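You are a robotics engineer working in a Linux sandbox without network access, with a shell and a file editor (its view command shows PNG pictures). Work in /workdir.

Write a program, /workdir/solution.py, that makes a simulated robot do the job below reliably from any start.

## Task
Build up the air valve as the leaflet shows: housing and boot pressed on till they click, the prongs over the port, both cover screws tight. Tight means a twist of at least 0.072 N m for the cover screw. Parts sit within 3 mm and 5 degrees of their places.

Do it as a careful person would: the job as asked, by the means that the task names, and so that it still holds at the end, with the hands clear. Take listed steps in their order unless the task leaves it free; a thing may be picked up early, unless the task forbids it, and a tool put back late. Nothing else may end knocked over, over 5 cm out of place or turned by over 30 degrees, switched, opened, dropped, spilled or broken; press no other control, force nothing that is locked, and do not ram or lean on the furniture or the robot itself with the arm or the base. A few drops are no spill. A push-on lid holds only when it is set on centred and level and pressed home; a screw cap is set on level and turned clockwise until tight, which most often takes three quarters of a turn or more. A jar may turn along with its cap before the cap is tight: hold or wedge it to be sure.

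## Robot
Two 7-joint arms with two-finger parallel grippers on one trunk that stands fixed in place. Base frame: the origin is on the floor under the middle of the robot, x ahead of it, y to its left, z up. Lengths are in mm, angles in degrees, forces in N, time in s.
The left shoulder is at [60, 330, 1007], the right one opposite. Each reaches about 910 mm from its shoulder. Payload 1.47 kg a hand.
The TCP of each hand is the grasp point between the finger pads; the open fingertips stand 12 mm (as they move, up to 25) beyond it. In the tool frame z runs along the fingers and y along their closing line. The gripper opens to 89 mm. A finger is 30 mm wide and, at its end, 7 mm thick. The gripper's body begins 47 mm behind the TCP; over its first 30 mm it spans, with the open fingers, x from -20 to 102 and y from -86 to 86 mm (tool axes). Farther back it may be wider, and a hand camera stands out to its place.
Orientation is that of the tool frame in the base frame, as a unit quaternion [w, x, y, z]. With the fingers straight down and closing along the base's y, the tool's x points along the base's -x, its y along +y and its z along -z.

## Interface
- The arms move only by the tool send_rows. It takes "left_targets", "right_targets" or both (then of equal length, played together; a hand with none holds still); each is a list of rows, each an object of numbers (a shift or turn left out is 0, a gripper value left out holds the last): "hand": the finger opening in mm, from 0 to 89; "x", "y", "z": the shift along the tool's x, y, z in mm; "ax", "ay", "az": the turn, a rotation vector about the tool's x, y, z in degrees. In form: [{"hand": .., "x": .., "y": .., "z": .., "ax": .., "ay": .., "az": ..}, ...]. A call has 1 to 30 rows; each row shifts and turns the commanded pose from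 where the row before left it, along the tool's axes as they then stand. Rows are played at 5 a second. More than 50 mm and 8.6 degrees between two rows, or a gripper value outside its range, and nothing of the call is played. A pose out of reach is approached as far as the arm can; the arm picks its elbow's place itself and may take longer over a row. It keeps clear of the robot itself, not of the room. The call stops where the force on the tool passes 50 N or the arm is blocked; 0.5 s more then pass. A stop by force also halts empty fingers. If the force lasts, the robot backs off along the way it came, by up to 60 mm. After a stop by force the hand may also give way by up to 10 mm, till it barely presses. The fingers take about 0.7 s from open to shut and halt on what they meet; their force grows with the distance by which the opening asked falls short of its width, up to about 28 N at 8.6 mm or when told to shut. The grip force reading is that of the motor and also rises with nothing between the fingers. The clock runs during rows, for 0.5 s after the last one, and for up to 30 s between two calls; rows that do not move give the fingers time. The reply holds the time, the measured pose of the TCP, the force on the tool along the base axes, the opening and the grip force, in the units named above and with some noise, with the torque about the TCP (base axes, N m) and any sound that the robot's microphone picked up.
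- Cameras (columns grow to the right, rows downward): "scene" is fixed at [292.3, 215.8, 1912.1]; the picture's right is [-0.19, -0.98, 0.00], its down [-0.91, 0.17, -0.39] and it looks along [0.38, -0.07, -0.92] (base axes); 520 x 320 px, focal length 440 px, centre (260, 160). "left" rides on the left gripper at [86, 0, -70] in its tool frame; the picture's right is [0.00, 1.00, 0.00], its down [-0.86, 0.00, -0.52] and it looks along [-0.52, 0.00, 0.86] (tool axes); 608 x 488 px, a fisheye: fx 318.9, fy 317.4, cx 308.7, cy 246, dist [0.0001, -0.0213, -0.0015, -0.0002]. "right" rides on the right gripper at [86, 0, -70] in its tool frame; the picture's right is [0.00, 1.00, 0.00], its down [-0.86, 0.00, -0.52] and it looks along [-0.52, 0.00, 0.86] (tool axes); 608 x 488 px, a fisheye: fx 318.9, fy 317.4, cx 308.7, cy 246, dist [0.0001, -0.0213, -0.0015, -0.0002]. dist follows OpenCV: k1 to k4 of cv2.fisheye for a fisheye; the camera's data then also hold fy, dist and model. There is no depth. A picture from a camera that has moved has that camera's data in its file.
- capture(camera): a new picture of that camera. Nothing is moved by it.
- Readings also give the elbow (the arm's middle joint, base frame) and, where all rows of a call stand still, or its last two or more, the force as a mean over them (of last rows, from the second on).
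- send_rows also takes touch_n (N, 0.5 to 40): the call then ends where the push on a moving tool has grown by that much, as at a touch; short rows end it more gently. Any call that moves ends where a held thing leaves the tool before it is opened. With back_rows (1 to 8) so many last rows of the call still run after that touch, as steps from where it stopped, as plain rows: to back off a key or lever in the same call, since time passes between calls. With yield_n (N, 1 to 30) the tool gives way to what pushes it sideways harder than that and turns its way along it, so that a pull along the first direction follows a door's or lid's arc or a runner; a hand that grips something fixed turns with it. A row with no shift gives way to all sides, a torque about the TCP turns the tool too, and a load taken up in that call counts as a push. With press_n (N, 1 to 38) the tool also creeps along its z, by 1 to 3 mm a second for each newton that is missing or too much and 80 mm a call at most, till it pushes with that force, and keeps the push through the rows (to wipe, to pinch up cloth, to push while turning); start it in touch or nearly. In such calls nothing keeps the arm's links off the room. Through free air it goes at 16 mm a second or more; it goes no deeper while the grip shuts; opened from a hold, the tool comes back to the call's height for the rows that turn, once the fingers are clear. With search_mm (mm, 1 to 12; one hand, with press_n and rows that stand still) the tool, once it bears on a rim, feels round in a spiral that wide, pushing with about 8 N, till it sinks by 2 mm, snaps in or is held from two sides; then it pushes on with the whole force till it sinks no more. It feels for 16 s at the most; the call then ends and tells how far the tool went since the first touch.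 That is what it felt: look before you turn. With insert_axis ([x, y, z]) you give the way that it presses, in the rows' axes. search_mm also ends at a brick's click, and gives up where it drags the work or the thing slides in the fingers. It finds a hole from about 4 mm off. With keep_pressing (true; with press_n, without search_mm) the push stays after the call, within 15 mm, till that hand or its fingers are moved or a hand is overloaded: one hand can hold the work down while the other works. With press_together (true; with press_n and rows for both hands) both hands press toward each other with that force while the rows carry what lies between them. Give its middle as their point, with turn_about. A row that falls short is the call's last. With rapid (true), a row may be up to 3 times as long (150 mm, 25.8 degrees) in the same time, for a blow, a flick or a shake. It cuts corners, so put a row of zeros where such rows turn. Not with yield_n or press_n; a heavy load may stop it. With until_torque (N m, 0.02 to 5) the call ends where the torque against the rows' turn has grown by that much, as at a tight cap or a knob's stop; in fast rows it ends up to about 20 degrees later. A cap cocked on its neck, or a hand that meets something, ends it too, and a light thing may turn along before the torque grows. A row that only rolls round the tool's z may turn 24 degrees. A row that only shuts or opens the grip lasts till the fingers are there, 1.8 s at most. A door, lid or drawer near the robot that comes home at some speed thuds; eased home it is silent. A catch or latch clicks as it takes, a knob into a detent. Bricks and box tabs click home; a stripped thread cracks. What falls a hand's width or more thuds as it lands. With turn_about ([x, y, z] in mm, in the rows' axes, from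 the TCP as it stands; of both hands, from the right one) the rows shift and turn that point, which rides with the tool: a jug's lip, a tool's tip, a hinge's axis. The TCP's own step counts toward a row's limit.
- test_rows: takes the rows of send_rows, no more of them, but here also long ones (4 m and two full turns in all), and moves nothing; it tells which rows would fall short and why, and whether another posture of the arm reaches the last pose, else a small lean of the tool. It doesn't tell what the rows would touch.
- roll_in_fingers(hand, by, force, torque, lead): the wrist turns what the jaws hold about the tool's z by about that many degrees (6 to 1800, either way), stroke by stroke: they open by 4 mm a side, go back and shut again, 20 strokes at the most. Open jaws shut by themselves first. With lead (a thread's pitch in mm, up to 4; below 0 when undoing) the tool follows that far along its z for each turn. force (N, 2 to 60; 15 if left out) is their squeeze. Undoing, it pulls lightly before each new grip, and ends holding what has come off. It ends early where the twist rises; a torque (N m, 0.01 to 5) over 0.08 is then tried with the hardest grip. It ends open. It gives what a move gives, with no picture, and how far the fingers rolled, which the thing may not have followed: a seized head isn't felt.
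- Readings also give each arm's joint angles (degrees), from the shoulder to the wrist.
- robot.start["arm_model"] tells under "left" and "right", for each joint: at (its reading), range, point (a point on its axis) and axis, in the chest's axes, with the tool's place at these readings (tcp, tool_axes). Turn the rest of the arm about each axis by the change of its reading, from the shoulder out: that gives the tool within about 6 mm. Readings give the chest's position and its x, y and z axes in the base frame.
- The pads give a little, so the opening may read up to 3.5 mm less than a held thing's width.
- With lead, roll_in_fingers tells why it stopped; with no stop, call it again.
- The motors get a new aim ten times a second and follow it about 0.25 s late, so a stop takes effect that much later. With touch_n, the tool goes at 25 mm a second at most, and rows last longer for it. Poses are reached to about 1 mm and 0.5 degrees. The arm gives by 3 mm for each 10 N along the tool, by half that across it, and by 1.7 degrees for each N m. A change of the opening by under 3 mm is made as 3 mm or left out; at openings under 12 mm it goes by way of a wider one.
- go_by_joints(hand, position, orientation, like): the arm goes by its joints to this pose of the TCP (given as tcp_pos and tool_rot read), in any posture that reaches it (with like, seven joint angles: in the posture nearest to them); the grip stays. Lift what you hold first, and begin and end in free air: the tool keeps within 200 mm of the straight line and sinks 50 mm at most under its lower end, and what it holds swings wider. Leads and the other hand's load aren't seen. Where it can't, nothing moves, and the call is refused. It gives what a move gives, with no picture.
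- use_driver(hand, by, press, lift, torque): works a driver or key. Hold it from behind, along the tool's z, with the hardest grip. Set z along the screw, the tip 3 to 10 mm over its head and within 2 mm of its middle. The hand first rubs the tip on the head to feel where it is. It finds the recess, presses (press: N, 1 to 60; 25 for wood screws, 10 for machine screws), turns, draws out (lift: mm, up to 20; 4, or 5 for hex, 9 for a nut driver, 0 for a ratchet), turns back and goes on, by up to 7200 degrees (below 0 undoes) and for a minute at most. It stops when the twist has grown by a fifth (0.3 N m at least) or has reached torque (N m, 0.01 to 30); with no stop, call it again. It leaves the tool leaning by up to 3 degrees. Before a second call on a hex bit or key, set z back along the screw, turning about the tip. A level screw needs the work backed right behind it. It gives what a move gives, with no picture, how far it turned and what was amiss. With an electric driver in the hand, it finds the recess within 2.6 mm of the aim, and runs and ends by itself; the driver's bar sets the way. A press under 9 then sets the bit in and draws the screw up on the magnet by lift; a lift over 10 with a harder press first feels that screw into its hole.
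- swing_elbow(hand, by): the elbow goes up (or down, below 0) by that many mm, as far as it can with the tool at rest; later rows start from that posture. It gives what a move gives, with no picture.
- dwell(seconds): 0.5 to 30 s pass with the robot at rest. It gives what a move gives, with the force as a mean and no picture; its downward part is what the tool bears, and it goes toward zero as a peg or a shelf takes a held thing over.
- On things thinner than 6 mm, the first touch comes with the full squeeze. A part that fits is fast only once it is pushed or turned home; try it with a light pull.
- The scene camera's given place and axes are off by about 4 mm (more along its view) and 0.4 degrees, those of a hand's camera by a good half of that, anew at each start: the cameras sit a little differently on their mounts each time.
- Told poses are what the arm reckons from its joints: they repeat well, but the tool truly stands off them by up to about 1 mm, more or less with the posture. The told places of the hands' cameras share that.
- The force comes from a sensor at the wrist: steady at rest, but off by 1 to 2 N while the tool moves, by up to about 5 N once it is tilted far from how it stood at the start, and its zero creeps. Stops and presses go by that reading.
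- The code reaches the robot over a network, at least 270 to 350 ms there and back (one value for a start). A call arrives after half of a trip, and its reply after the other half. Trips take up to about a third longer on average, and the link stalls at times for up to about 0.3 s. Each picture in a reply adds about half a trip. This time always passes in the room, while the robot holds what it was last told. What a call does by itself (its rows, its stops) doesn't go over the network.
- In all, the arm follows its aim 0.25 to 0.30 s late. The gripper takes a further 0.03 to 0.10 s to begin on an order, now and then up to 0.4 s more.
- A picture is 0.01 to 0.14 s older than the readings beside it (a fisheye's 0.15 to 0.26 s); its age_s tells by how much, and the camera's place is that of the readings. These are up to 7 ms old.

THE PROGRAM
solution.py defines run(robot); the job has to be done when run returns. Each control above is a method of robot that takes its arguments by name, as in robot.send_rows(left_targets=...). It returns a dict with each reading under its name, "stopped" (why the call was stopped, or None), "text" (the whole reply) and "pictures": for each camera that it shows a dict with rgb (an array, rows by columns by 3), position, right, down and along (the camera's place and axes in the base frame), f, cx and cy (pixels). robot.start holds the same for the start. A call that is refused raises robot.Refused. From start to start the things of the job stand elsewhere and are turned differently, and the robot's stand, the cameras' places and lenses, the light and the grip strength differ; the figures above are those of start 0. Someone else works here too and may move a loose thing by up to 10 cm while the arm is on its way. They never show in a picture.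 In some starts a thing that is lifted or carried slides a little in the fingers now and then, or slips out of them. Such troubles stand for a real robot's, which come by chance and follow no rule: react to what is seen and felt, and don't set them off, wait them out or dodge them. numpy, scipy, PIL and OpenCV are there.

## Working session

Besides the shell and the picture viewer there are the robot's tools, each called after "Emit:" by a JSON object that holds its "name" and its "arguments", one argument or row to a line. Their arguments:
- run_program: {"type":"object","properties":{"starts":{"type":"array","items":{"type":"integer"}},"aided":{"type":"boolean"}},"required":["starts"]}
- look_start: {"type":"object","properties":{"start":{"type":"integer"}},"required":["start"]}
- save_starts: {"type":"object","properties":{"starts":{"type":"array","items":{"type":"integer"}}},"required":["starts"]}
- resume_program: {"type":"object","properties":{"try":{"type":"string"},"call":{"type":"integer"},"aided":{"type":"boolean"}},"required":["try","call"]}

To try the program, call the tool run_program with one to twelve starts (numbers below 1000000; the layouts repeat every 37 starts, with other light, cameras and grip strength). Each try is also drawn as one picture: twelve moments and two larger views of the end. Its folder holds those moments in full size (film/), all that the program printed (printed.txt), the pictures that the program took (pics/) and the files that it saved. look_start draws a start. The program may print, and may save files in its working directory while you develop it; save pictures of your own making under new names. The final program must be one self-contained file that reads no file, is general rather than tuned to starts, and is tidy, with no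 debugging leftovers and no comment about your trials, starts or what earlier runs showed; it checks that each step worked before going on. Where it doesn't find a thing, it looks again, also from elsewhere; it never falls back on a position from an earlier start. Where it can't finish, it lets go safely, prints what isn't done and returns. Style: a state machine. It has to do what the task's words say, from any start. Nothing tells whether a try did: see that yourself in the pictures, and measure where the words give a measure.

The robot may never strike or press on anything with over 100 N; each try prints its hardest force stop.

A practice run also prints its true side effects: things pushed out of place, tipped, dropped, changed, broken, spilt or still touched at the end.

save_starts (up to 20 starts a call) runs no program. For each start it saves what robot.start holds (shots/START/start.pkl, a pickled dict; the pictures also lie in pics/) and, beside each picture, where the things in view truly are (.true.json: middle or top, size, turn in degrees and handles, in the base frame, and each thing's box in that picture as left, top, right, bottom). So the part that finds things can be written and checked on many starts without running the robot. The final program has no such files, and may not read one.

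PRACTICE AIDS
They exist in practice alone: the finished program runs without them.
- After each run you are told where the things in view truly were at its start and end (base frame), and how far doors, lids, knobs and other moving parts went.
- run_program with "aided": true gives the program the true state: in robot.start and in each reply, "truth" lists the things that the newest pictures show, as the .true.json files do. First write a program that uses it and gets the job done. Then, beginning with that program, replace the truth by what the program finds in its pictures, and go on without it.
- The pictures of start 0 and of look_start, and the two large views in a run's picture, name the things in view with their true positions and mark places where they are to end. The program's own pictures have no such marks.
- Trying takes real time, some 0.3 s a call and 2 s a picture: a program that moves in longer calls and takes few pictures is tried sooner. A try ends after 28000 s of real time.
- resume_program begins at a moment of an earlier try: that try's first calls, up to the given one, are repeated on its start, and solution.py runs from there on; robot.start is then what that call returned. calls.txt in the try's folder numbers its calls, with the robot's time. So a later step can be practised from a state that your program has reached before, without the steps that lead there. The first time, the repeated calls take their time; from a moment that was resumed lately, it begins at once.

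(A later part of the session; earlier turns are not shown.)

```bash
cd /workdir && cat src/b3_parts.py
```

```text
# --------------------------------------------------------------------------------------- parts

TIP_GAPS, TIP_LENGTHS = [0, 12, 30, 50, 70, 89], [25.1, 25.8, 25.6, 23.5, 19.5, 12.8]


def tip_length(gap):
    """How far the fingertips stand beyond the TCP."""
    return float(np.interp(gap, TIP_GAPS, TIP_LENGTHS))


@dataclass(frozen=True)
class Site:
    """A place where the pads can close on a part to fit it, in the part's frame."""
    width: float
    low: float                  # the height that the lowest corner of the pads comes down to
    leans: tuple = (0, 5, 10, 16, 23, 32, 45)       # of the fingers to the part's axis
    offset: tuple = (0, 0)      # for a wall: where it is
    bearings: tuple = ()        # of the pads' faces, where only certain ones will do
    ask: float = 0.0            # the opening asked for; soft parts are not squeezed fully

    def tools(self, shape):
        """The tool's poses in the part's frame, each with a cost."""
        directions = self.bearings or ([0] if shape.round else range(0, 360, 15))
        for (order, lean), direction, side in itertools.product(enumerate(self.leans), directions,
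                                                                (1, -1)):
            if side > 0 or lean:
                out = heading(direction)
                across = np.cross(UP, out)
                axes = turn(-side * lean * across) @ np.column_stack([out, -across, -UP])
                lead = np.interp(lean, [0, 10, 45], [-13, -6, 0])
                corner = np.append(self.offset, self.low + 3) + side * lead * out
                yield (pose(corner - axes @ [-13 * side, 0, tip_length(self.width) - 3], axes),
                       0.2 * order + 0.3 * (side < 0))


@dataclass(frozen=True)
class Pinch:
    """A point on a part's axis by which it can be moved to a better place, from any side."""
    width: float
    height: float
    depth: float                # how far the pads reach beyond that point
    ask: float = 0.0
    endwise: bool = False       # the pads close along the axis

    def tools(self, shape):
        if self.endwise:
            turns = [turn([90 * side, 0, 0]) for side in (1, -1)]
        else:
            turns = [turn([0, lean, 0]) for lean in range(-180, 180, 10)]
        for axes, across in itertools.product(turns, (0, 1, -1)):
            spot = [across * (16 - self.depth), 0, tip_length(self.width) - self.depth]
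            yield pose(self.height * UP - axes @ spot, axes), 0.3 * abs(across)


@dataclass(eq=False)
class Part:
    """A thing on the bench: how it looks, how it is held, and how it goes into the valve."""
    name: str
    shape: Shape
    colours: tuple
    tilts: tuple                # those at which it may be found
    sharpness: float            # how well its outline shows when it is where the fit says
    solidity: float             # the share of its silhouette that has its colours
    sites: tuple = ()           # of Site and Pinch, the best first
    seat: tuple = (0, 0, 0)     # its foot in the finished valve, in the flange's frame
    leeway: float = 2.0         # how far above its seat it may be let go
    lead_in: float = 25.0       # how far above its seat it begins to meet things
    rests: dict = field(default_factory=lambda: {0: 0})     # tilt when put down: tilt at rest
    reversible: bool = False
    press: Site = None          # where the fingertips press it on till it clicks
    place: np.ndarray = None    # where it was last seen
    fitted: bool = False
    setbacks: int = 0
    ruled_out: list = field(default_factory=list)       # spots where it turned out not to be
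    shunned: list = field(default_factory=list)         # tool poses of grasps that failed

    @property
    def cloud(self):
        return apply(self.place, self.shape.skin)


STANDS_OR_LIES = {0: 0, 14: 0, 90: 90}


def screw(hole):
    return Part("cover screw", SCREW, ("steel",), (0, 25, 80.7, 180), 0.36, 0.55,
                (Site(8.4, 12.3, (80.7, 0, 10, 20, 35, 50, 65)), Pinch(8.4, 16, 3.2),
                 Pinch(3.8, 9, 2.6), Pinch(18, 9, 2.6, endwise=True)),
                (*hole, 47), 2.0, 13, dict.fromkeys((80.7, 60, 100, 120), 80.7))


def parts_in_order():
    """The parts in the order of the leaflet."""
    slight = (0, 5, 10, 16, 23)
    return [
        Part("inlet spring", INLET_SPRING, ("green",), (0, 25, 90), 0.42, 0.8,
             (Site(24.6, 21, (42, 50)), Pinch(24.6, 16, 7)),
             (0, 0, -41.5), 18.0, 46, STANDS_OR_LIES, reversible=True),
        Part("inlet poppet", POPPET, ("rubber", "brass"), (0, 30, 65, 125), 0.55, 0.7,
             (Site(12, 24, (10, 0, 20, 30)), Pinch(12, 29, 5)),
             (0, 0, -25.5), 4.0, 30),
        Part("fibre gasket", GASKET, ("red",), (0, 12), 0.55, 0.7,
             (Site(63.9, -2, slight), Site(63.9, 0.2, (0, 5))),
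             (0, 0, 0.3), 3.5, 8, reversible=True),
        Part("piston housing", HOUSING, ("steel",), (0, 12, 24), 0.5, 0.75,
             (Site(13.6, 42.4, (0, 6, 12), (-34, 0), (90, 270)),
              Site(21.8, 42.4, (0, 6, 12), (38.1, 0), (90, 270))),
             (0, 0, -4.5), 2.4, 24, press=Site(76, HOUSING.height, slight, bearings=(0, 180))),
        Part("piston spring", PISTON_SPRING, ("red",), (0, 25, 90), 0.42, 0.8,
             (Site(29.9, 23, (5, 0, 10, 16)), Pinch(29.9, 19, 7)),
             (0, 0, -7.5), 11.0, 62, STANDS_OR_LIES, reversible=True),
        Part("valve piston", PISTON, ("steel",), (0, 30), 0.6, 0.8,
             (Site(14, 33, (5, 0, 10, 16, 23, 32)),), (0, 0, 15.5), 4.5, 40),
        Part("rubber buffer", BUFFER, ("rubber",), (0, 25, 90), 0.65, 0.8,
             (Site(33, 3, ask=29), Pinch(33, 6.5, 5, ask=29)),
             (0, 0, 39.5), 9.0, 27, {0: 0, 25: 0}, reversible=True),
        Part("thrust ring", RING, ("brass",), (0, 15), 0.6, 0.8,
             (Site(38, -1.5, slight), Site(38, 0.5, (0, 5, 10))),
             (0, 0, 53.5), 3.5, 13, reversible=True),
        Part("top cover", COVER, ("brown",), (0, 13), 0.47, 0.8,
             (Site(51.3, 10.5, slight),), (0, 0, 46.5), 2.2, 20),
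        *map(screw, SCREW_HOLES),
        Part("plunger", PLUNGER, ("steel",), (0, 90), 0.35, 0.4,
             (Site(11.5, 24), Site(11.5, 20, (50, 60, 70, 80, 90)), Pinch(11.5, 18, 4)), (0, 0, 61.3), 5.0, 21, {90: 90},
             reversible=True),
        Part("dust boot", BOOT, ("rubber",), (0, 30, 90, 125, 180), 0.55, 0.8,
             (Site(31, 2.5, ask=28), Site(31, 1, (50, 60, 70, 80, 90), ask=28),
              Pinch(31, 5.5, 4.5, ask=28)),
             (0, 0, 68.4), 4.5, 35, {0: 0, 30: 0, 90: 90, 125: 125},
             press=Site(15, BOOT.height, slight))]


def screwdriver():
    return Part("screwdriver", DRIVER, ("brass", "rubber"), (86,), 0.45, 0.6)
```

```bash
cd /workdir && cat src/h_job.py
```

```text
# ------------------------------------------------------------------------------------- the job

SEARCH_ORDER = ({"screwdriver"}, {"piston housing"}, {"top cover"}, {"valve piston"},
                {"fibre gasket"}, {"piston spring"}, {"inlet spring"}, {"thrust ring"},
                {"inlet poppet", "rubber buffer", "dust boot"}, {"plunger", "cover screw"})
GUIDES = {"piston spring": ["piston housing"], "valve piston": ["piston housing"],
          "rubber buffer": ["valve piston"], "thrust ring": ["valve piston"],
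          "top cover": ["piston housing"], "cover screw": ["piston housing", "top cover"],
          "plunger": ["top cover"], "dust boot": ["top cover"]}      # what each part goes into
COVER_TOP = 8.4


def joint_merit(things, sightings):
    """How well the sightings explain things that look alike; no two can be in one place."""
    seen = [(apply(sighting.place, thing.shape.centre), thing.shape.profile[:, 0].max())
            for thing, sighting in zip(things, sightings) if sighting.place is not None]
    clash = any(np.linalg.norm((a - b)[:2]) < 0.8 * (radius_a + radius_b) + 3
                for (a, radius_a), (b, radius_b) in itertools.combinations(seen, 2))
    return -1.0 if clash else sum(sighting.merit for sighting in sightings)


class Scene:
    """What is known of the bench."""

    def __init__(self, valve):
        self.valve = pose(valve[:3, 3], turn(bearing(valve[:3, 0]) * UP))
        self.board = self.valve @ inverse(FLANGE_ON_BOARD)
        self.board[2, 3] = BOARD_TOP
        self.parts = parts_in_order()
        self.things = [*self.parts, screwdriver()]
        self.cloth = self.leaflet = np.zeros((0, 3))

    def named(self, name):
        return next(part for part in self.parts if part.name == name)

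    def assembly(self):
        """The valve as far as it is built, as (shape, pose)."""
        return [(BODY, self.valve)] + [(p.shape, p.place) for p in self.parts if p.fitted]

    def fixed(self):
        solids = [(BOARD, self.board), *self.assembly()]
        return [apply(place, shape.skin) for shape, place in solids] + [self.leaflet]

    def loose(self, but=None):
        return [thing for thing in self.things
                if thing.place is not None and not thing.fitted and thing is not but]

    def relief(self, but=None):
        return Relief(self.board, [*self.fixed(), self.cloth, *(t.cloud for t in self.loose(but))])

    def finder(self, part, views, leave_out=()):
        fixed = self.fixed()
        return Finder(part, views, Relief(self.board, fixed),
                      fixed[1:] + [t.cloud for t in self.loose(part) if t not in leave_out])

    def rivals(self, part):
        """The parts that could be taken for this one."""
        return [other for other in self.parts
                if not other.fitted and other.shape is not part.shape
                and set(other.colours) & set(part.colours)
                and 0.45 < other.shape.radius / part.shape.radius < 2.2]

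    def seat(self, part):
        """The part's pose in the finished valve, lined up with the parts that it goes into."""
        seat = self.valve @ pose(part.seat)
        guides = [self.named(name) for name in GUIDES.get(part.name, ())]
        if guides:
            tops = [apply(g.place, [*part.seat[:2], g.shape.height]) for g in guides]
            seat[:2, 3] = np.mean(tops, 0)[:2]
            if not guides[0].shape.round:
                seat[:3, :3] = turn(bearing(guides[0].place[:3, 0]) * UP)
        return seat

    def search(self, views):
        """Finds all loose things roughly, the most distinct ones first."""
        xs, ys = (self.board[i, 3] + np.arange(*BENCH[2 * i:2 * i + 2], 2.5) for i in (0, 1))
        self.leaflet = apply(find_leaflet(views, self.board), LEAFLET_STAND)
        for thing in self.loose():
            thing.place = None
        for names in SEARCH_ORDER:
            group = [thing for thing in self.things if thing.name in names and not thing.fitted]
            choices = [self.finder(thing, views).search(xs, ys, 1 + (thing.shape is SCREW))
                       for thing in group]
            best = max(itertools.product(*choices), key=functools.partial(joint_merit, group))
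            for thing, sighting in zip(group, best):
                thing.place = sighting.place
        blue = mosaic(views, [view.colours["blue"] for view in views], xs, ys, TABLE_TOP + 20)
        blue = cv2.morphologyEx(np.uint8(blue > 0.5), cv2.MORPH_OPEN, disc(4))
        cloth = lattice(xs, ys, [TABLE_TOP + 50])[blue.ravel() > 0]
        self.cloth = cloth[np.linalg.norm((cloth - self.valve[:3, 3])[:, :2], axis=1) > 200]


def overview(eye):
    """The tool's pose with its camera at the eye, looking about straight down."""
    rotation = tool_rotation(turn([0, -18, 0]) @ -UP, 0)
    return pose(eye - rotation @ CAMERA_PLACE, rotation)


class State(Enum):
    ORIENT = auto()
    SURVEY = auto()
    LOCATE = auto()
    PICK = auto()
    PUT_DOWN = auto()
    AIM = auto()
    SEAT = auto()
    PRESS = auto()
    VERIFY = auto()
    TIGHTEN = auto()
    RECOVER = auto()
    FINISH = auto()
    DONE = auto()


class Job:
    """The state machine: each state is a method that returns the next state."""

    MOST_SETBACKS = 12          # for one part
    TIGHT = 0.08                # N m at the wrist; a little more than the screws need
    OFFSETS = [np.zeros(3)] + [radius * heading(start + step)
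                               for radius, start in ((0.8, 0), (1.5, 30), (2.3, 0))
                               for step in (0, 180, 60, 240, 120, 300)]

    def __init__(self, robot):
        self.robot = robot
        self.arms = [Arm(robot, "left"), Arm(robot, "right")]
        self.arm = self.arms[0]     # the one at work; the other stays aside
        self.scene = None
        self.views = []             # the last close looks at the part in turn
        self.plan = None            # only while a part is held
        self.tight = []
        self.orientings = self.surveys = 0

    def run(self):
        state = State.ORIENT
        while state is not State.DONE:
            try:
                state = getattr(self, state.name.lower())()
            except (Trouble, self.robot.Refused) as trouble:
                print(f"{state.name}: {trouble}")
                state = State.RECOVER

    @property
    def part(self):
        """The part whose turn it is; the screws keep it till they are tight."""
        parts = self.scene.parts
        slack = [part for part in parts if part.shape is SCREW and part not in self.tight]
        waiting = [part for part in parts if not part.fitted]
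        if slack and all(screw.fitted for screw in slack):
            return slack[0]
        return waiting[0] if waiting else None

    def next_state(self):
        if self.scene is None:
            return State.ORIENT if self.orientings < 4 else State.FINISH
        if self.part is None or self.part.setbacks > self.MOST_SETBACKS:
            return State.FINISH
        if self.part.fitted:
            return State.TIGHTEN
        return State.SURVEY if self.part.place is None else State.LOCATE

    def planner(self):
        return Planner(self.part, self.scene.seat(self.part), self.scene.relief(self.part),
                       self.arms)

    def nearest_arm(self, point):
        return min(self.arms, key=lambda arm: np.linalg.norm(arm.shoulder - point)
                   - 40 * (arm is self.arm))

    def travel(self, arm, goal, gap=None):
        """Takes the arm, with what it holds, to the goal; the other one goes aside first."""
        relief = self.scene.relief(self.part if self.plan else None)
        load = apply(self.plan.hold, self.part.shape.skin[::3]) if self.plan else np.zeros((0, 3))
        if arm is not self.arm:
            self.arm.move(*route(self.arm, relief, self.arm.home, self.arm.gap, load))
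            self.arm = arm
        arm.move(*route(arm, relief, goal, gap or arm.gap, load), gap=gap)

    def inspect(self, arm, cloud, count=2):
        """Close views of the top of a cloud of points."""
        top = cloud[cloud[:, 2] >= np.percentile(cloud[:, 2], 50)]
        views = []
        for tool in lookouts(arm, self.scene.relief(), top[::1 + len(top) // 60], count):
            self.travel(arm, tool, OPEN)
            views.append(classify(arm.look(), self.scene.board))
        if not views:
            raise Trouble("there is no place to look from")
        return views

    def check_hold(self):
        """Makes sure that the part is in the fingers, and sees how it sits there."""
        plan, view = self.plan, self.arm.look()
        if not plan.holding:
            raise Trouble(f"the {self.part.name} is not in the fingers")
        self.plan = replace(plan, hold=pose_in_hand(self.part.shape, plan.hold, view, ()))

    def let_go(self):
        """Opens the fingers as far as there is room and lifts them clear of the part."""
        arm, part, relief = self.arm, self.part, self.scene.relief(self.part)
        width = max(self.plan.site.width, arm.gap)
        roomy = [gap for gap in (width + 9, width + 6)
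                 if relief.clearance(arm.tool, hand_points(round(gap))[0], 1) > -1]
        part.place, self.plan = arm.tool @ self.plan.hold, None
        arm.grip(max(*roomy, width + 4, 14))
        arm.rise(10, step=5)
        arm.rise(max(5, part.cloud[:, 2].max() + 12 - self.lowest_finger(arm.aim)))

    def lowest_finger(self, tool):
        return apply(tool, hand_points(round(self.arm.gap))[0])[:, 2].min()

    def orient(self):
        """Finds the board and the valve body, and calibrates the cameras on the body's flange."""
        self.orientings += 1
        for arm in [arm for arm in self.arms if not arm.park()]:
            arm.park()
        views = []
        for arm in self.arms:
            arm.mount, arm.zoom = np.eye(4), 1.0
            arm.move(overview([630 - 30 * self.orientings, 180 * arm.side, 1180]), gap=OPEN)
            views.append(classify(arm.look(), pose([620, 30, BOARD_TOP])))
            arm.move(arm.home)
        board = fit(BOARD, find_board(views), views, (8, 8, 0.3, 0.05, 0.05, 2))[0]
        flange, views = pose([*board[:2, 3], BOARD_TOP], board) @ FLANGE_ON_BOARD, []
        for arm in self.arms:
            outward = arm.outward(flange[:3, 3])
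            for distance, lean, twist in ((70, 0, -90), (70, 0, 0), (70, 0, 90), (80, 25, 0)):
                along = turn(lean * np.cross(outward, UP)) @ -UP
                arm.move(arm.leaned(pose(flange[:3, 3] - distance * along,
                                         tool_rotation(along, bearing(outward) + twist)), 3))
                views.append(arm.look())
            arm.move(raised(arm.aim, 60), arm.home)
        flange, support = calibrate(FLANGE, flange, views)
        if borne_out(support) < 0.3:
            raise Trouble("the valve body was not found")
        self.scene = Scene(flange)
        return State.SURVEY

    def survey(self):
        """Looks over the whole bench, each time from somewhat other places."""
        shift, views = 30 * min(self.surveys, 1) * heading(140 * self.surveys), []
        self.surveys += 1
        for arm in sorted(self.arms, key=lambda arm: arm is not self.arm):
            for x, y in ((-90, 60), (90, 100), (90, 300), (-90, 300)):
                eye = apply(self.scene.board, [x, y * arm.side, 315]) + shift
                self.travel(arm, arm.leaned(overview(eye), 3), OPEN)
                views.append(classify(arm.look(), self.scene.board))
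        self.scene.search(views)
        if self.part.place is None:
            self.part.ruled_out.clear()
            self.part.setbacks += 2
            raise Trouble(f"the {self.part.name} was not seen")
        return State.LOCATE

    def locate(self):
        """Looks closely at the part; if it is not where it was, looks round that place."""
        scene, part = self.scene, self.part
        spot = apply(part.place, part.shape.centre)
        self.views = self.inspect(self.nearest_arm(spot), part.cloud, 2 + (part.setbacks > 1))
        finder = scene.finder(part, self.views)
        sighting = finder.examine(spot, 4)
        mistaken = any(scene.finder(rival, self.views, [part]).examine(spot).merit
                       > sighting.merit + 0.3 for rival in scene.rivals(part))
        if sighting.convincing and not mistaken:
            part.place = sighting.place
            return State.PICK
        if mistaken or part.setbacks % 2:
            part.ruled_out.append(spot)
        sighting = finder.search(*(middle + np.arange(-125, 125, 2.5) for middle in spot[:2]))
        part.place = sighting.place if sighting.convincing and not mistaken else None
        part.setbacks += 1
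        print(f"The {part.name} is not where it was.")
        return self.next_state()

    def pick(self):
        """Takes the part, after a last look from just above it."""
        part, plan = self.part, self.planner().plan()
        if not plan:
            raise Trouble(f"no way was found to take the {part.name}")
        arm, closing = plan.arm, plan.pick[:3, 1]
        back = unit(UP - closing * closing[2])
        depth = part.cloud[:, 2].max() - apply(plan.pick, hand_points(round(plan.opening))[0])[:, 2].min()
        self.travel(arm, arm.leaned(shifted(plan.pick, (depth + 16) * back), -1), plan.opening)
        view = classify(arm.look(), self.scene.board)
        doubt = (2, 2, 0.1, 0.5, 0.5, 2)
        if self.scene.finder(part, [view]).refine(part.place, doubt).sharpness < 0.45:
            part.shunned.append(plan.pick)
            part.setbacks += 1
            print(f"The {part.name} is no longer seen under the hand.")
            return self.next_state()
        views = [v for v in self.views if v.arm is arm] + [view]
        place = self.scene.finder(part, views).refine(part.place, doubt).place
        grasp, part.place = place @ inverse(part.place) @ plan.pick, place

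        part.shunned.append(plan.pick)
        arm.move(shifted(grasp, (depth + 5) * back))
        arm.steady(arm.aim, 0.6)
        if arm.feel(grasp, 3):
            if np.linalg.norm((grasp - arm.tool)[:3, 3]) > 2.5:
                raise Trouble(f"the fingers met something on the way to the {part.name}")
            arm.rise(0.7)
        error = inverse(arm.tool) @ grasp
        error = pose(error[:3, 3] * [1, 0, 1], turn(turn_of(error) * [0, 1, 0]))
        arm.grip(plan.site.ask)
        if not plan.holding:
            arm.grip(plan.opening)
            raise Trouble(f"the fingers did not close well on the {part.name}")
        self.plan = replace(plan, pick=arm.tool, hold=error @ plan.hold)
        arm.rise(8, step=4)
        arm.rise(22)
        self.check_hold()
        part.shunned.pop()
        return State.AIM if plan.final else State.PUT_DOWN

    def put_down(self):
        """Sets the part on a free spot, or back where it was, to take it anew."""
        plan = self.plan
        if plan.final:
            plan = (self.planner().to_rest(plan)
                    or replace(plan, goal=plan.pick @ plan.hold))
        self.plan = replace(plan, final=False)
        self.travel(self.arm, self.arm.leaned(raised(plan.target, 14), -1))
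        self.check_hold()
        if not self.arm.feel(raised(self.plan.target, -3), step=2):
            print(f"The {self.part.name} was not felt to touch down.")
        self.let_go()
        self.part.setbacks += 1
        return self.next_state()

    def aim(self):
        """Brings the part over its seat, allowing for the way it sits in the fingers."""
        planner, near = self.planner(), self.plan.target
        for _ in range(4):
            plan = planner.to_seat(self.plan, near)
            if not plan:
                break
            self.plan, near = plan, plan.target
            above = raised(plan.target, self.part.lead_in + 4)
            if np.linalg.norm((above - self.arm.aim)[:3, 3]) < 2:
                return State.SEAT
            self.travel(self.arm, self.arm.leaned(above, -1))
            self.check_hold()
        self.part.shunned.append(self.plan.pick)
        return State.PUT_DOWN

    def seat(self):
        """Lowers the part by touch; where it stops too high, tries a little to each side."""
        arm, part, plan = self.arm, self.part, self.plan
        height = part.lead_in + 1
        for offset in self.OFFSETS:
            target = shifted(plan.target, offset)
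            arm.move(raised(target, height))
            arm.steady(raised(target, height))
            arm.feel(raised(target, -2), step=2)
            if not plan.holding:
                raise Trouble(f"the {part.name} left the fingers")
            excess = (arm.tool @ plan.hold - plan.goal)[2, 3]
            if excess < part.leeway:
                self.let_go()
                return State.PRESS if part.press else State.VERIFY
            height = max(min(part.lead_in + 1, excess + 7), excess + 4)
            arm.rise(height - excess)
        raise Trouble(f"the {part.name} would not go in")

    def press(self):
        """Presses the part on with the fingertips till it clicks."""
        part = self.part
        arm, tool = self.planner().press()
        self.travel(arm, arm.leaned(raised(tool, 18), -1), part.press.width)
        arm.move(raised(tool, 9))
        arm.feel(raised(tool, -5), 3, step=2)
        clicked = any(arm.press(force) for force in (20, 27, 34))
        arm.play([raised(arm.aim, 8), raised(arm.aim, 16)])
        arm.aim = arm.tool
        arm.rise(12)
        if not clicked:
            print(f"No click was heard from the {part.name}.")
        return State.VERIFY

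    def verify(self):
        """Looks whether the part sits where it belongs."""
        scene, part = self.scene, self.part
        part.place = seat = scene.seat(part)
        views = self.inspect(self.arm, part.cloud)
        place, support = fit(part.shape, seat, views, (2, 2, 2, 3, 3, 3), scene.assembly())
        if not part.shape.round:
            place, _ = fit(part.shape, seat, views, (2, 2, 1, 0.02, 0.02, 3), scene.assembly())
        part.place, part.fitted = place, True
        return self.next_state()

    def tighten(self):
        """Turns a screw down between the pads and checks its twist with the hardest grip."""
        screw, cover = self.part, self.scene.named("top cover")
        head = np.append(self.scene.seat(screw)[:2, 3], cover.place[2, 3] + COVER_TOP)
        arm = min(self.arms, key=lambda arm: np.linalg.norm(arm.shoulder - head))
        rotation = tool_rotation(-UP, bearing(arm.outward(head)))
        tool = arm.leaned(pose(head + tip_length(16) * UP, rotation), 0.0)
        self.travel(arm, arm.leaned(raised(tool, 25), -2), 16)
        for _ in range(6):
            self.straddle(tool)
            stopped = arm.roll_screw(900, self.TIGHT - 0.002)
            if stopped and "twist" not in stopped:
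                raise Trouble(f"a screw could not be turned: {stopped}")
            arm.grip(16)
            arm.rise(18)
            arm.unwind()
            if stopped and self.holds_twist(tool):
                self.tight.append(screw)
                return self.next_state()
        raise Trouble("a screw does not get tight")

    def straddle(self, tool):
        """Sets the open fingertips round the head of a screw, just above the cover."""
        arm = self.arm
        arm.move(raised(tool, 13))
        arm.steady(raised(tool, 13))
        if not arm.feel(raised(tool, -4), step=2) or arm.tool[2, 3] > tool[2, 3] + 2.5:
            raise Trouble("the fingers did not reach the cover beside a screw")
        arm.rise(1.8)

    def holds_twist(self, tool):
        arm = self.arm
        self.straddle(tool)
        arm.grip(0)
        tight = arm.gap > 5 and "torque" in (arm.roll(40, 2, until_torque=self.TIGHT) or "")
        if tight:
            arm.roll(30, 2)
        arm.grip(16)
        arm.rise(18)
        return tight

    def recover(self):
        """Gets the hand clear after a trouble; what it still holds is then put down."""
        arm = self.arm
        if self.scene and self.part:
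            self.part.setbacks += 1
        if self.plan and not self.plan.holding:
            self.plan = self.part.place = None
        with contextlib.suppress(Trouble, self.robot.Refused):
            if not self.plan:
                arm.grip(max(arm.gap + 4, 16))
            arm.aim = arm.tool
            arm.rise(40)
        if self.plan and self.part.setbacks <= self.MOST_SETBACKS + 2:
            self.plan = replace(self.plan, final=True)
            return State.PUT_DOWN
        return self.next_state()

    def finish(self):
        """Takes the hands clear and tells what, if anything, is not done."""
        with contextlib.suppress(Trouble, self.robot.Refused):
            if self.plan:
                self.arm.feel(raised(self.arm.aim, TABLE_TOP - self.arm.aim[2, 3]))
                self.let_go()
            if self.scene:
                self.travel(self.arm, self.arm.home, OPEN)
        parts = self.scene.parts if self.scene else parts_in_order()
        undone = [f"fit the {part.name}" for part in parts if not part.fitted]
        undone += [f"tighten a {part.name}" for part in parts
                   if part.shape is SCREW and part not in self.tight]
        print("Not done: " + ", ".join(undone) if undone else "The valve is built up.")
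        return State.DONE


def run(robot):
    Job(robot).run()
```

```bash
cd /workdir && cat src/d_arm.py src/e_bench.py
```

```text
# ------------------------------------------------------------------------------------ the arms

FINGERS_DOWN = np.diag([1.0, -1.0, -1.0])       # the camera is on the side away from the robot
UPPER_ARM, FOREARM, FOREARM_BEND, ARM_LENGTH = 297.7, 351.1, 12.75, 646.0
WRIST_BACK, WRIST_SIDE = 246.7, 76.0
ELBOW_UP = [0, -10, 0, 100, 0, 100, 0]
OPEN = 89.0


def dot(a, b):
    return np.sum(a * b, -1, keepdims=True)


def angles(a, b):
    return np.degrees(np.arccos(np.clip(dot(a, b)[..., 0], -1, 1)))


def tool_rotation(direction, twist):
    """Fingers along `direction`, rolled by `twist` from the posture with the camera outward."""
    return swing(-UP, direction) @ turn(twist * UP) @ FINGERS_DOWN


def twist_of(tools):
    across, along = tools[..., :3, 0], tools[..., :3, 2]
    level = across + across[..., 2:] * (along - UP) / (1.0001 - along[..., 2:])
    return np.degrees(np.arctan2(level[..., 1], level[..., 0]))


def blend(a, b, share):
    """A tool pose between two others, on a way that keeps the last joint off its stop."""
    lean_a, lean_b = turn_of(swing(-UP, a[:3, 2])), turn_of(swing(-UP, b[:3, 2]))
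    direction = turn(lean_a + share * (lean_b - lean_a)) @ -UP
    twist = twist_of(a) + share * (twist_of(b) - twist_of(a))
    return pose(a[:3, 3] + share * (b[:3, 3] - a[:3, 3]), tool_rotation(direction, twist))


def path(start, goal, step):
    count = max(np.linalg.norm(goal[:3, 3] - start[:3, 3]) / step,
                (abs(twist_of(goal) - twist_of(start)) + angle(start[:3, 2], goal[:3, 2])) / 8)
    count = max(1, int(np.ceil(count)))
    return [blend(start, goal, (i + 1) / count) for i in range(count - 1)] + [goal]


class Arm:
    """One arm with its gripper and camera. `tool` is the measured pose, `aim` the commanded one."""

    def __init__(self, robot, name):
        self.robot, self.name = robot, name
        self.side = 1 if name == "left" else -1
        self.shoulder = (np.array(robot.start["chest position"])
                         + robot.start["arm_model"][name]["point"][1])
        self.home = pose([350, 480 * self.side, 1080], FINGERS_DOWN)
        self.mount, self.zoom = np.eye(4), 1.0      # corrections of the camera's told data
        self.read(robot.start)
        self.aim = self.tool

    def read(self, reply):
        w, x, y, z = reply[f"{self.name}_tool_rot"]
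        self.tool = pose(reply[f"{self.name}_tcp_pos"],
                         Rotation.from_quat([x, y, z, w]).as_matrix())
        self.gap = reply[f"{self.name}_finger_gap"]
        self.force = np.array(reply[f"{self.name}_ft_force"])
        self.reply = reply

    def outward(self, point):
        return unit((point - self.shoulder) * [1, 1, 0])

    def wrist(self, tools):
        """For tool poses: the hand's root, the wrist joint, and the forearm's direction."""
        along, back = tools[..., :3, 2], tools[..., :3, 3] - WRIST_BACK * tools[..., :3, 2]
        side = -self.outward(back)
        for _ in range(4):
            wrist = back + WRIST_SIDE * side
            stretch = np.linalg.norm(wrist - self.shoulder, axis=-1, keepdims=True)
            cosine = (stretch ** 2 + FOREARM ** 2 - UPPER_ARM ** 2) / (2 * stretch * FOREARM)
            pitch = (np.arcsin((wrist - self.shoulder)[..., 2:] / stretch)
                     - np.arccos(np.clip(cosine, -1, 1)) - np.radians(FOREARM_BEND))
            forearm = np.cos(pitch) * self.outward(wrist) + np.sin(pitch) * UP
            side = -unit(forearm - dot(forearm, along) * along)
        return back, wrist, forearm

    def posture(self, tools):
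        """For tool poses: how much farther the arm could stretch, and its three wrist angles."""
        along, (_, wrist, forearm) = tools[..., :3, 2], self.wrist(tools)
        ahead = unit(forearm - dot(forearm, along) * along)
        below = forearm[..., 2:] * self.outward(wrist) - dot(forearm, self.outward(wrist)) * UP
        return (ARM_LENGTH - np.linalg.norm(wrist - self.shoulder, axis=-1),
                angles(unit(along - dot(along, forearm) * forearm), below),
                angles(forearm, along), angles(tools[..., :3, 0], ahead))

    def effort(self, tools):
        """How awkward tool poses are for this arm; infinite where it cannot take them."""
        slack, roll, bend, spin = self.posture(tools)
        outward = self.outward(tools[..., :3, 3])
        twist = twist_of(tools) - np.degrees(np.arctan2(outward[..., 1], outward[..., 0]))
        possible = ((slack > 1) & (roll < 130) & (bend > 18) & (bend < 150) & (spin < 158)
                    & (abs(twist) < 162) & (abs(twist_of(tools)) < 175))
        effort = ((spin / 130) ** 2 + (roll / 110) ** 2 + np.clip(1 - slack / 12, 0, 1)
                  + np.clip(2 - bend / 18, 0, 1) + (angles(tools[..., :3, 2], -UP) / 50) ** 2)
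        return np.where(possible, effort, np.inf)

    def effort_of_lift(self, tools, by):
        """The effort at these poses or that much higher, whichever is the greater."""
        efforts, downward = np.full(len(tools), np.inf), tools[:, 2, 2] < 0.1
        if downward.any():
            lift = np.array([np.zeros((4, 4)), pose(by * UP) - np.eye(4)])
            efforts[downward] = self.effort(tools[downward] + lift[:, None]).max(0)
        return efforts

    def leaned(self, tool, slack=0.0):
        """The pose, leaned outward about the fingertips as far as the arm's length asks."""
        tips = apply(tool, [0, 0, 25])
        axis = np.cross(self.outward(tips), UP)
        for lean in range(70):
            candidate = turned(tool, lean * axis, tips)
            if self.posture(candidate)[0] >= slack:
                return candidate
        raise Trouble("a place is out of reach")

    def way(self, goals, step):
        """The poses on the way from the present aim through the goals."""
        return [self.leaned(p, -2.0) for start, goal in zip([self.aim, *goals], goals)
                for p in path(start, goal, step)]

    def play(self, poses, gap=None, **options):
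        """Runs through the poses; returns why the arm stopped early, or None."""
        rows, ends, last = [], [], self.aim
        for goal in poses:
            change = inverse(last) @ goal
            count = int(max(np.linalg.norm(change[:3, 3]) / 49,
                            np.linalg.norm(turn_of(change)) / 8.5)) + 1
            for left in range(count, 0, -1):
                change = inverse(last) @ goal
                shift, rotation = change[:3, 3] / left, turn_of(change) / left
                rows.append(dict(zip(("x", "y", "z", "ax", "ay", "az"),
                                     map(float, (*shift, *rotation)))))
                last = last @ pose(shift, turn(rotation))
                ends.append(last)
        if gap is not None:
            rows[0]["hand"] = float(np.clip(gap, 0, OPEN))
        for first in range(0, len(rows), 30):
            reply = self.robot.send_rows(**{f"{self.name}_targets": rows[first:first + 30]},
                                         **options)
            self.read(reply)
            self.aim = ends[first:first + 30][-1]
            drift = inverse(self.aim) @ self.tool
            if reply["stopped"] or "press_n" in options or np.linalg.norm(drift[:3, 3]) > 3:
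                self.aim = self.tool
            elif len(rows) > 1:
                self.aim = self.aim @ pose(0.25 * drift[:3, 3], turn(0.25 * turn_of(drift)))
            if reply["stopped"]:
                return reply["stopped"]
        return None

    def move(self, *goals, step=40.0, gap=None):
        """Moves through free air."""
        poses = self.way(goals, step)
        stopped = self.play(poses, gap)
        if stopped:
            raise Trouble(f"the {self.name} hand was stopped: {stopped}")
        if np.linalg.norm(self.tool[:3, 3] - poses[-1][:3, 3]) > 6:
            raise Trouble(f"the {self.name} hand fell short")

    def steady(self, goal, tolerance=0.35):
        """Comes down on the goal again till the hand stands exactly over it."""
        for _ in range(4):
            if np.linalg.norm((goal - self.tool)[:2, 3]) < tolerance:
                return
            self.move(raised(goal, 4), goal)

    def feel(self, goal, force=2.5, step=4.0):
        """Moves slowly towards the goal; tells whether something was touched on the way."""
        return bool(self.play(path(self.aim, goal, step), touch_n=force))

    def grip(self, gap):
        self.play([self.aim], gap)
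        return self.gap

    def roll(self, by, step=8.0, **options):
        """Turns the hand about its own axis; returns why it stopped early, or None."""
        return self.play([self.aim @ pose(rotation=turn(share * UP))
                          for share in span(0, by, step)[1:]], **options)

    def room_to_roll(self):
        """How far the last joint lets the hand turn: forwards, and (negative) backwards."""
        return self.reply[f"{self.name} joints allow a turn about the tool's z of"]

    def unwind(self):
        """Brings the last joint to the middle of its range."""
        self.roll(sum(self.room_to_roll()) / 2)

    def roll_screw(self, by, torque):
        """Turns a screw between the pads, stroke by stroke; returns why it stopped, or None."""
        self.read(self.robot.roll_in_fingers(hand=self.name, by=by, lead=0.5, torque=torque))
        self.aim = self.tool
        return self.reply["stopped"]

    def rise(self, by, step=20.0):
        """Goes straight up, keeping its orientation as long as the arm's length allows."""
        stopped = self.play([self.leaned(raised(self.aim, height), -2.0)
                             for height in span(0, by, step)[1:]])
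        if stopped:
            raise Trouble(f"the {self.name} hand was stopped: {stopped}")

    def press(self, force):
        """Pushes straight down; tells whether a click was heard."""
        self.play([self.aim] * 8, press_n=force, insert_axis=(-self.aim[2, :3]).tolist())
        return any(sound in self.reply["text"] for sound in ("snap", "click"))

    def park(self):
        """Puts the hand aside, with the elbow up and the last joint in the middle of its range."""
        x, y, z, w = Rotation.from_matrix(self.home[:3, :3]).as_quat()
        try:
            self.read(self.robot.go_by_joints(hand=self.name, position=self.home[:3, 3].tolist(),
                                              orientation=[w, x, y, z], like=ELBOW_UP))
        except self.robot.Refused:
            return False
        self.aim = self.tool
        return True

    def look(self):
        self.play([self.aim])
        return View(self.robot.capture(camera=self.name)["pictures"][self.name], self)

# ----------------------------------------------------------------------------------- the bench

BENCH = (-186, 180, -520, 520)      # where loose things are looked for, in the board's frame


def disc(radius):
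    return cv2.getStructuringElement(cv2.MORPH_ELLIPSE, (2 * radius + 1,) * 2)


class Relief:
    """A height map in cells of 1 mm: the table and the things on it."""

    def __init__(self, board, clouds):
        self.board, self.origin = board, np.round(board[:2, 3]) - [400, 700]
        self.z = np.full((800, 1400), TABLE_TOP, np.float32)
        for cloud in clouds:
            np.maximum.at(self.z, self.cells(cloud), cloud[:, 2].astype(np.float32))
        self.z = cv2.morphologyEx(self.z, cv2.MORPH_CLOSE, np.ones((3, 3), np.uint8))
        self.padded = {0: self.z}

    def cells(self, points):
        return tuple(np.clip(points[..., i] - self.origin[i] + 0.5, 0, size - 1).astype(int)
                     for i, size in enumerate(self.z.shape))

    def height(self, points, margin=0):
        """The greatest height within the margin of each point; with a negative one, the least."""
        if margin not in self.padded:
            spread = cv2.dilate if margin > 0 else cv2.erode
            self.padded[margin] = spread(self.z, disc(abs(margin)))
        return self.padded[margin][self.cells(points)]

    def clearance(self, places, points, margin):
        """How far the points, carried to each of the poses, stay above everything."""
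        world = points @ places[..., :3, :3].swapaxes(-1, -2) + places[..., None, :3, 3]
        return (world[..., 2] - self.height(world, margin)).min(-1)

    def hides(self, points, eye):
        rays = points[:, None] + unit(eye - points)[:, None] * np.r_[2:30:2, 30:170:5][:, None]
        return (self.height(rays) > rays[..., 2] + 1.5).any(1)

    def free_spots(self, radius, count):
        """Level places of the bench with the most room round them, near the robot if possible."""
        level = np.zeros(self.z.shape, np.uint8)
        spots = apply(self.board, lattice(np.arange(BENCH[0] - 30, 70), np.arange(-400, 400), [0]))
        level[self.cells(spots)] = 1
        level[cv2.morphologyEx(self.z, cv2.MORPH_GRADIENT, disc(1)) > 1.5] = 0
        spots = apply(self.board, lattice(span(BENCH[0] + 32, 40, 6), span(-330, 330, 6), [0]))
        room = cv2.distanceTransform(level, cv2.DIST_L2, 5)[self.cells(spots)]
        spots[:, 2] = self.height(spots)
        worth = (np.minimum(room, radius + 25) - 0.1 * (self.height(spots, 60) - TABLE_TOP)
                 - 0.04 * np.hypot(np.maximum(abs(spots[:, 0] - 520) - 40, 0), 0.4 * spots[:, 1]))
        worth[(room < radius) | (spots[:, 2] > BOARD_TOP + 1.5)] = -np.inf
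        chosen = []
        while len(chosen) < count and np.isfinite(worth.max()):
            chosen.append(spots[worth.argmax()])
            worth[np.linalg.norm(spots - chosen[-1], axis=1) < 90] = -np.inf
        return chosen
```

```bash
cd /workdir && cat src/a_geometry.py src/b1_shapes.py src/b2_models.py
```

```text
"""Builds up the air valve shown on the leaflet.

Every part is found by fitting its outline to pictures of the hand cameras. Grasps are planned
against a height map of the bench. A state machine takes each part through find, pick, fit and
verify, and goes back to looking whenever a check fails.

Lengths are in mm and angles in degrees; poses are 4 x 4 matrices in the base frame.
"""
import contextlib
import copy
import functools
import itertools
from dataclasses import dataclass, field, replace
from enum import Enum, auto

import cv2
import numpy as np
from scipy import fft, ndimage
from scipy.spatial.transform import Rotation

# ------------------------------------------------------------------------------------ geometry

UP = np.array([0.0, 0.0, 1.0])


class Trouble(Exception):
    """A step did not go as planned."""


def unit(v):
    v = np.asarray(v, float)
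    return v / (np.linalg.norm(v, axis=-1, keepdims=True) + 1e-12)


def turn(vector):
    return Rotation.from_rotvec(np.asarray(vector, float), degrees=True).as_matrix()


def turn_of(matrix):
    return Rotation.from_matrix(matrix[:3, :3]).as_rotvec(degrees=True)


def swing(a, b):
    """The shortest rotation that takes direction a to direction b."""
    axis = np.cross(a, b)
    if np.linalg.norm(axis) < 1e-9:
        axis = np.cross(a, [0.6, 0.8, 0.0])
    return turn(unit(axis) * angle(a, b))


def angle(a, b):
    return float(np.degrees(np.arccos(np.clip(unit(a) @ unit(b), -1, 1))))


def wrap(degrees):
    return (degrees + 180) % 360 - 180


def heading(degrees):
    return np.array([np.cos(np.radians(degrees)), np.sin(np.radians(degrees)), 0.0])


def bearing(v):
    return float(np.degrees(np.arctan2(v[1], v[0])))


def pose(position=(0, 0, 0), rotation=None):
    matrix = np.eye(4)
    matrix[:3, 3] = position
    if rotation is not None:
        matrix[:3, :3] = rotation[:3, :3]
    return matrix


def inverse(matrix):
    return pose(-matrix[:3, :3].T @ matrix[:3, 3], matrix[:3, :3].T)


def apply(matrix, points):
    return np.asarray(points, float) @ matrix[:3, :3].T + matrix[:3, 3]


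def shifted(matrix, by):
    return pose(matrix[:3, 3] + by, matrix)


def raised(matrix, by):
    return shifted(matrix, by * UP)


def turned(matrix, vector, about):
    """The pose after a rotation about a point of the base frame."""
    rotation = turn(vector)
    return pose(about + rotation @ (matrix[:3, 3] - about), rotation @ matrix[:3, :3])


def tilt_of(matrix):
    return angle(matrix[:3, 2], UP)


def span(low, high, step):
    return np.linspace(low, high, max(2, int(np.ceil(abs(high - low) / step)) + 1))


def lattice(*axes):
    return np.stack(np.meshgrid(*axes, indexing="ij"), -1).reshape(-1, len(axes))



# -------------------------------------------------------------------------------------- shapes


def circle(radius, centre=(0, 0), step=2.5):
    t = np.linspace(0, 2 * np.pi, max(12, int(2 * np.pi * radius / step)), endpoint=False)
    return np.column_stack([np.cos(t), np.sin(t)]) * radius + centre


def mirrored(half):
    half = np.array(half, float)
    return np.vstack([half, half[::-1] * [1, -1]])


def rectangle(x0, x1, y0, y1):
    return np.array([(x0, y0), (x1, y0), (x1, y1), (x0, y1)], float)


def tube(outer, inner, height):
    return [(inner, 0), (outer, 0), (outer, height), (inner, height)]


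def walk(outline, step):
    """Points along a closed outline, with the direction of the outline at each."""
    points, directions = [], []
    for a, b in zip(outline, np.roll(outline, -1, 0)):
        count = max(1, int(round(np.linalg.norm(b - a) / step)))
        points.append(a + (np.arange(count)[:, None] + 0.5) / count * (b - a))
        directions.append(np.tile(unit(b - a), (count, 1)))
    return np.vstack(points), np.vstack(directions)


def at_height(points, z):
    return np.column_stack([points, np.broadcast_to(z, len(points))])


class Region:
    """The signed distance to a flat outline with holes."""

    def __init__(self, outline, holes=()):
        self.step = max(0.2, np.ptp(outline, axis=0).max() / 600)
        self.origin = outline.min(0) - 8
        size = ((np.ptp(outline, axis=0) + 16) / self.step).astype(int)
        mask = np.zeros(size, np.uint8)
        for loop, value in [(outline, 1)] + [(hole, 0) for hole in holes]:
            cells = np.round((loop - self.origin) / self.step * 16).astype(np.int32)
            cv2.fillPoly(mask, [cells[:, ::-1].copy()], value, shift=4)
        outside, inside = (ndimage.distance_transform_edt(m) for m in (1 - mask, mask))
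        self.grid = np.where(mask, 1 - inside, outside).astype(np.float32) * self.step

    def __call__(self, a, b):
        i, j = (np.clip((v - origin) / self.step + 0.5, 0, size - 1).astype(int)
                for v, origin, size in zip((a, b), self.origin, self.grid.shape))
        return self.grid[i, j]


class Shape:
    """A solid made of a profile (radius, height) turned about z, and of flat plates.

    A plate is (outline, holes, bottom, top). The profile runs anticlockwise.
    """

    def __init__(self, profile=(), plates=(), step=2.0):
        self.profile, self.step = np.array(profile, float).reshape(-1, 2), step
        self.round = not plates
        self.section = None
        self.plates = [(Region(outline, holes), low, high) for outline, holes, low, high in plates]
        edges, skin = [], []
        if len(profile):
            radii = np.where(self.profile[:, 0] > 0, self.profile[:, 0], -9)
            self.section = Region(np.column_stack([radii, self.profile[:, 1]]))
            sides = unit(np.roll(self.profile, -1, 0) - self.profile)
            self.normals = sides[:, ::-1] * [1, -1]
            for i, (radius, z) in enumerate(self.profile):
                if radius > 0:
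                    out = unit(circle(radius, step=step))
                    faces = [at_height(out * n[0], n[1]) for n in self.normals[[i - 1, i]]]
                    edges.append([at_height(out * radius, z),
                                  at_height(out[:, ::-1] * [-1, 1], 0), *faces])
            skin += [at_height(circle(radius, step=step), z)
                     for radius, z in np.vstack([walk(self.profile, step)[0], self.profile])]
        for (outline, holes, low, high), (region, _, _) in zip(plates, self.plates):
            for loop in (outline, *holes):
                points, along = walk(loop, step)
                across = at_height(along[:, ::-1] * [1, -1], 0)
                for z, face in {low: -UP, high: UP}.items():
                    edges.append([at_height(points, z), at_height(along, 0), across,
                                  np.tile(face, (len(points), 1))])
                skin += [at_height(points, z) for z in span(low, high, step)]
            inner = lattice(*(span(a, b, step) for a, b in zip(outline.min(0), outline.max(0))))
            skin += [at_height(inner[region(*inner.T) < 0], z) for z in (low, high)]
        skin = np.vstack(skin)
        self.skin = skin[self.distance(skin) > -0.6]
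        self.centre = (self.skin.min(0) + self.skin.max(0)) / 2
        self.radius = np.linalg.norm(self.skin - self.centre, axis=1).max()
        self.height = self.skin[:, 2].max()
        edges = [np.vstack(column) for column in zip(*edges)]
        creased = np.sum(edges[2] * edges[3], 1) < 0.8
        real = self.stands_out(*edges[:3]) | ~creased
        self.edges, self.creased = [column[real] for column in edges], creased[real]

    def distance(self, points):
        x, y, z = np.moveaxis(points, -1, 0)
        distance = self.section(np.hypot(x, y), z) if self.section else np.inf
        for region, low, high in self.plates:
            distance = np.minimum(distance,
                                  np.maximum(region(x, y), np.maximum(low - z, z - high)))
        return distance

    def stands_out(self, points, tangents, normals):
        """Which edges are not buried in the solid or flush with one of its faces."""
        a, b = 0.9 * unit(circle(4, step=0.6) + 0.01).T[:, :, None, None]
        around = points + a * normals + b * np.cross(tangents, normals)
        inside = (self.distance(around) <= 0.05).mean(0)
        return (abs(inside - 0.5) > 0.09) & (inside < 0.92)

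    def outline(self, eye):
        """Points and directions of all lines that can show as edges from this place."""
        points, tangents, first, second = self.edges
        sight = eye - points
        shown = self.creased | (np.sum(first * sight, 1) * np.sum(second * sight, 1) < 0)
        points, tangents = [points[shown]], [tangents[shown]]
        for i, (a, b) in enumerate(zip(self.profile, np.roll(self.profile, -1, 0))):
            outward, upward = self.normals[i]
            if outward < 0.3 or np.linalg.norm(b - a) < 1.9:
                continue
            cosine = (a[0] - upward * (eye[2] - a[1]) / outward) / (np.hypot(*eye[:2]) + 1e-6)
            if abs(cosine) < 1:
                line = walk(np.array([a, b]), 0.75 * self.step)[0]
                line = line[:len(line) // 2]
                for side in (1, -1):
                    out = heading(bearing(eye) + side * np.degrees(np.arccos(cosine)))
                    points.append(line[:, :1] * out + line[:, 1:] * UP)
                    tangents.append(np.tile(unit((b - a) @ [out, UP]), (len(line), 1)))
        return np.vstack(points), np.vstack(tangents)

    def hides(self, points, eye):
        """Which points lie behind the solid; both are given in the shape's frame."""
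        sight = unit(eye - points)
        middle = np.sum((self.centre - points) * sight, 1)
        miss = np.sum((points + middle[:, None] * sight - self.centre) ** 2, 1)
        near = np.flatnonzero((miss < self.radius ** 2) & (middle > -self.radius))
        hidden = np.zeros(len(points), bool)
        travel = np.maximum(middle[near] - self.radius, 0.8)
        while len(near):
            distance = self.distance(points[near] + travel[:, None] * sight[near])
            hidden[near[distance < -0.25]] = True
            travel = travel + np.maximum(distance, 1.0)
            going = (distance >= -0.25) & (travel < middle[near] + self.radius)
            near, travel = near[going], travel[going]
        return hidden


def spring(outer, inner, height):
    """A coil spring; its end coils taper, so its edges show a little short of its ends."""
    shape = Shape([(inner + 0.8, 1), (outer - 0.8, 1), (outer, 2.8), (outer, height - 2.8),
                   (outer - 0.8, height - 1), (inner + 0.8, height - 1), (inner, height - 2.8),
                   (inner, 2.8)])
    ends = [at_height(circle((outer + inner) / 2), z) for z in (0, height)]
    shape.skin, shape.height = np.vstack([shape.skin, *ends]), height
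    return shape


SCREW_HOLES = [(2.3, 46.5), (2.3, -46.5)]
QUARTER = np.array([(31.8, 3), (31, 8), (29.9, 14), (29.9, 25.3), (28.5, 28.5), (25.3, 29.9),
                    (14, 29.9), (8, 31), (3, 31.8)])
FLANGE_OUTLINE = mirrored(np.vstack([QUARTER, QUARTER[::-1] * [-1, 1]]))
FLANGE = Shape(plates=[(FLANGE_OUTLINE, [circle(24.3)]
                        + [circle(1.8, c) for c in lattice(*[[-23.8, 23.8]] * 2)], 0, 0)])
INLET_SPRING = spring(12.1, 9.1, 29.4)
PISTON_SPRING = spring(14.6, 11.3, 34.4)
POPPET = Shape([(0, 0), (8.75, 0), (8.75, 14), (16.1, 14), (15.9, 16.5), (5.8, 16.5), (5.8, 35.3),
                (5, 36.5), (0, 36.5)])
GASKET = Shape(tube(31.9, 24.9, 1.8))
PISTON = Shape([(0, 0), (11, 0), (11, 12), (30.4, 12), (30.4, 22.8), (6.9, 22.8), (6.9, 45.3),
                (0, 45.3)])
BUFFER = Shape(tube(17, 7.5, 13))
RING = Shape(tube(18.9, 7.4, 4.3))
PLUNGER = Shape(tube(6, 0, 37.2), step=1.5)
BOOT = Shape([(12.6, 0), (16.3, 0), (16.3, 10.5), (9.3, 21), (6.1, 21), (6.1, 17), (12.6, 9)])
SCREW = Shape([(0, 0), (1.9, 0), (1.9, 14), (4.2, 14), (4.2, 18), (0, 18)], step=1.0)
HOUSING = Shape(
    [(15.5, 0), (22, 0), (22, 7), (36, 7), (36, 48), (31.6, 48), (31.6, 11), (21.3, 11),
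     (21.3, 27.4), (15.5, 27.4)],
    [(mirrored([(49, 7.2), (45.7, 11.5), (40.2, 16.9), (35.6, 24.6), (26.6, 35.1), (24.7, 48.7),
                (21.6, 52.2), (7, 62.2), (2.3, 64), (-2, 62.2), (-17.6, 50.5), (-52.7, 52),
                (-54.6, 50.2), (-55, 39), (-53, 37.1), (-23.1, 34.3), (-29.6, 28.3),
                (-35.4, 20.6), (-39.2, 12), (-40.8, 4)]),
      [circle(36)] + [circle(2.8, c) for c in SCREW_HOLES], 48.5, 55.4)], step=2.5)
COVER = Shape(
    [(6.4, 0), (35, 0), (35, 4), (23.7, 4.5), (23.7, 21.7), (11.8, 21.7), (11.8, 30.2),
     (6.4, 30.2)],
    [(mirrored([(37.9, 11.6), (29.3, 30.3), (8.1, 57), (-3.5, 57), (-26.8, 32.8), (-39.4, 14.6),
                (-52, 7.3)]),
      [circle(6.4)] + [circle(2.6, c) for c in SCREW_HOLES], 4, 8.4)], step=2.5)

DRIVER = Shape([(0, 0), (2.5, 0), (2.5, 103), (12.5, 103), (13, 125), (16, 165), (16, 194),
                (12, 203), (0, 203)], step=3.0)

# The board with its holders (x, y, radius, bore), and the valve body in the frame of its flange.
HOLDERS = [(50, 300, 17.5, 11.5), (-61, 240, 11, 0), (-62, 174, 9, 0), (-62, 112, 15.5, 9.3),
           (45, 165, 14.5, 0), (-27.5, -130, 10, 2.5), (-27.5, -178, 10, 2.5),
           (0, -252, 12.5, 6.4), (62, -252, 7, 0)]
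RAILS = [(-91, -18, 326.5), (-91, -18, 303), (40, 84, -308), (40, 84, -328)]
BOARD = Shape(plates=[(rectangle(-105, 105, -360, 360), [], -12, 0)]
              + [(circle(r, (x, y)), [circle(bore, (x, y))] * (bore > 0), 0, 12)
                 for x, y, r, bore in HOLDERS]
              + [(rectangle(x0, x1, y - 2.7, y + 2.7), [], 0, 8) for x0, x1, y in RAILS], step=2.5)
BODY = Shape([(0, -50), (29, -50), (29, -1), (22, -1), (22, -14.5), (12.5, -22.5), (12.5, -41.5),
              (0, -41.5)],
             [(FLANGE_OUTLINE, [circle(22.6)], -6, 0),
              (rectangle(-36, 36, -52, 48), [circle(26)], -80, -2.5),
              (rectangle(-66, -30, -18, 18), [], -66, -30),
              (rectangle(-38, 38, -62, 60), [], -97.5, -65),
              (rectangle(-51, 51, -70, 70), [], -97.5, -80),
              (rectangle(-60, 59, -18, 18), [], -97.5, -86),
              (rectangle(-18, 18, -78, 78), [], -97.5, -86)], step=2.5)
LEAFLET = Shape(plates=[(rectangle(0, 297, -210, 210), [], 0, 0)], step=3.0)
LEAFLET_LEAN = turn([0, -62.5, 0])
LEAFLET_STAND = np.vstack([lattice(span(-3, 297, 2), span(-216, 216, 2), [0]), *(
    lattice(span(1.92 * depth, 297, 3), [-216, 216], [-depth]) for depth in range(3, 150, 3))])
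TABLE_TOP, BOARD_TOP, RAIL_TOP = 740.0, 752.0, 760.0
FLANGE_ON_BOARD = pose([5, 0, 97.5])
```

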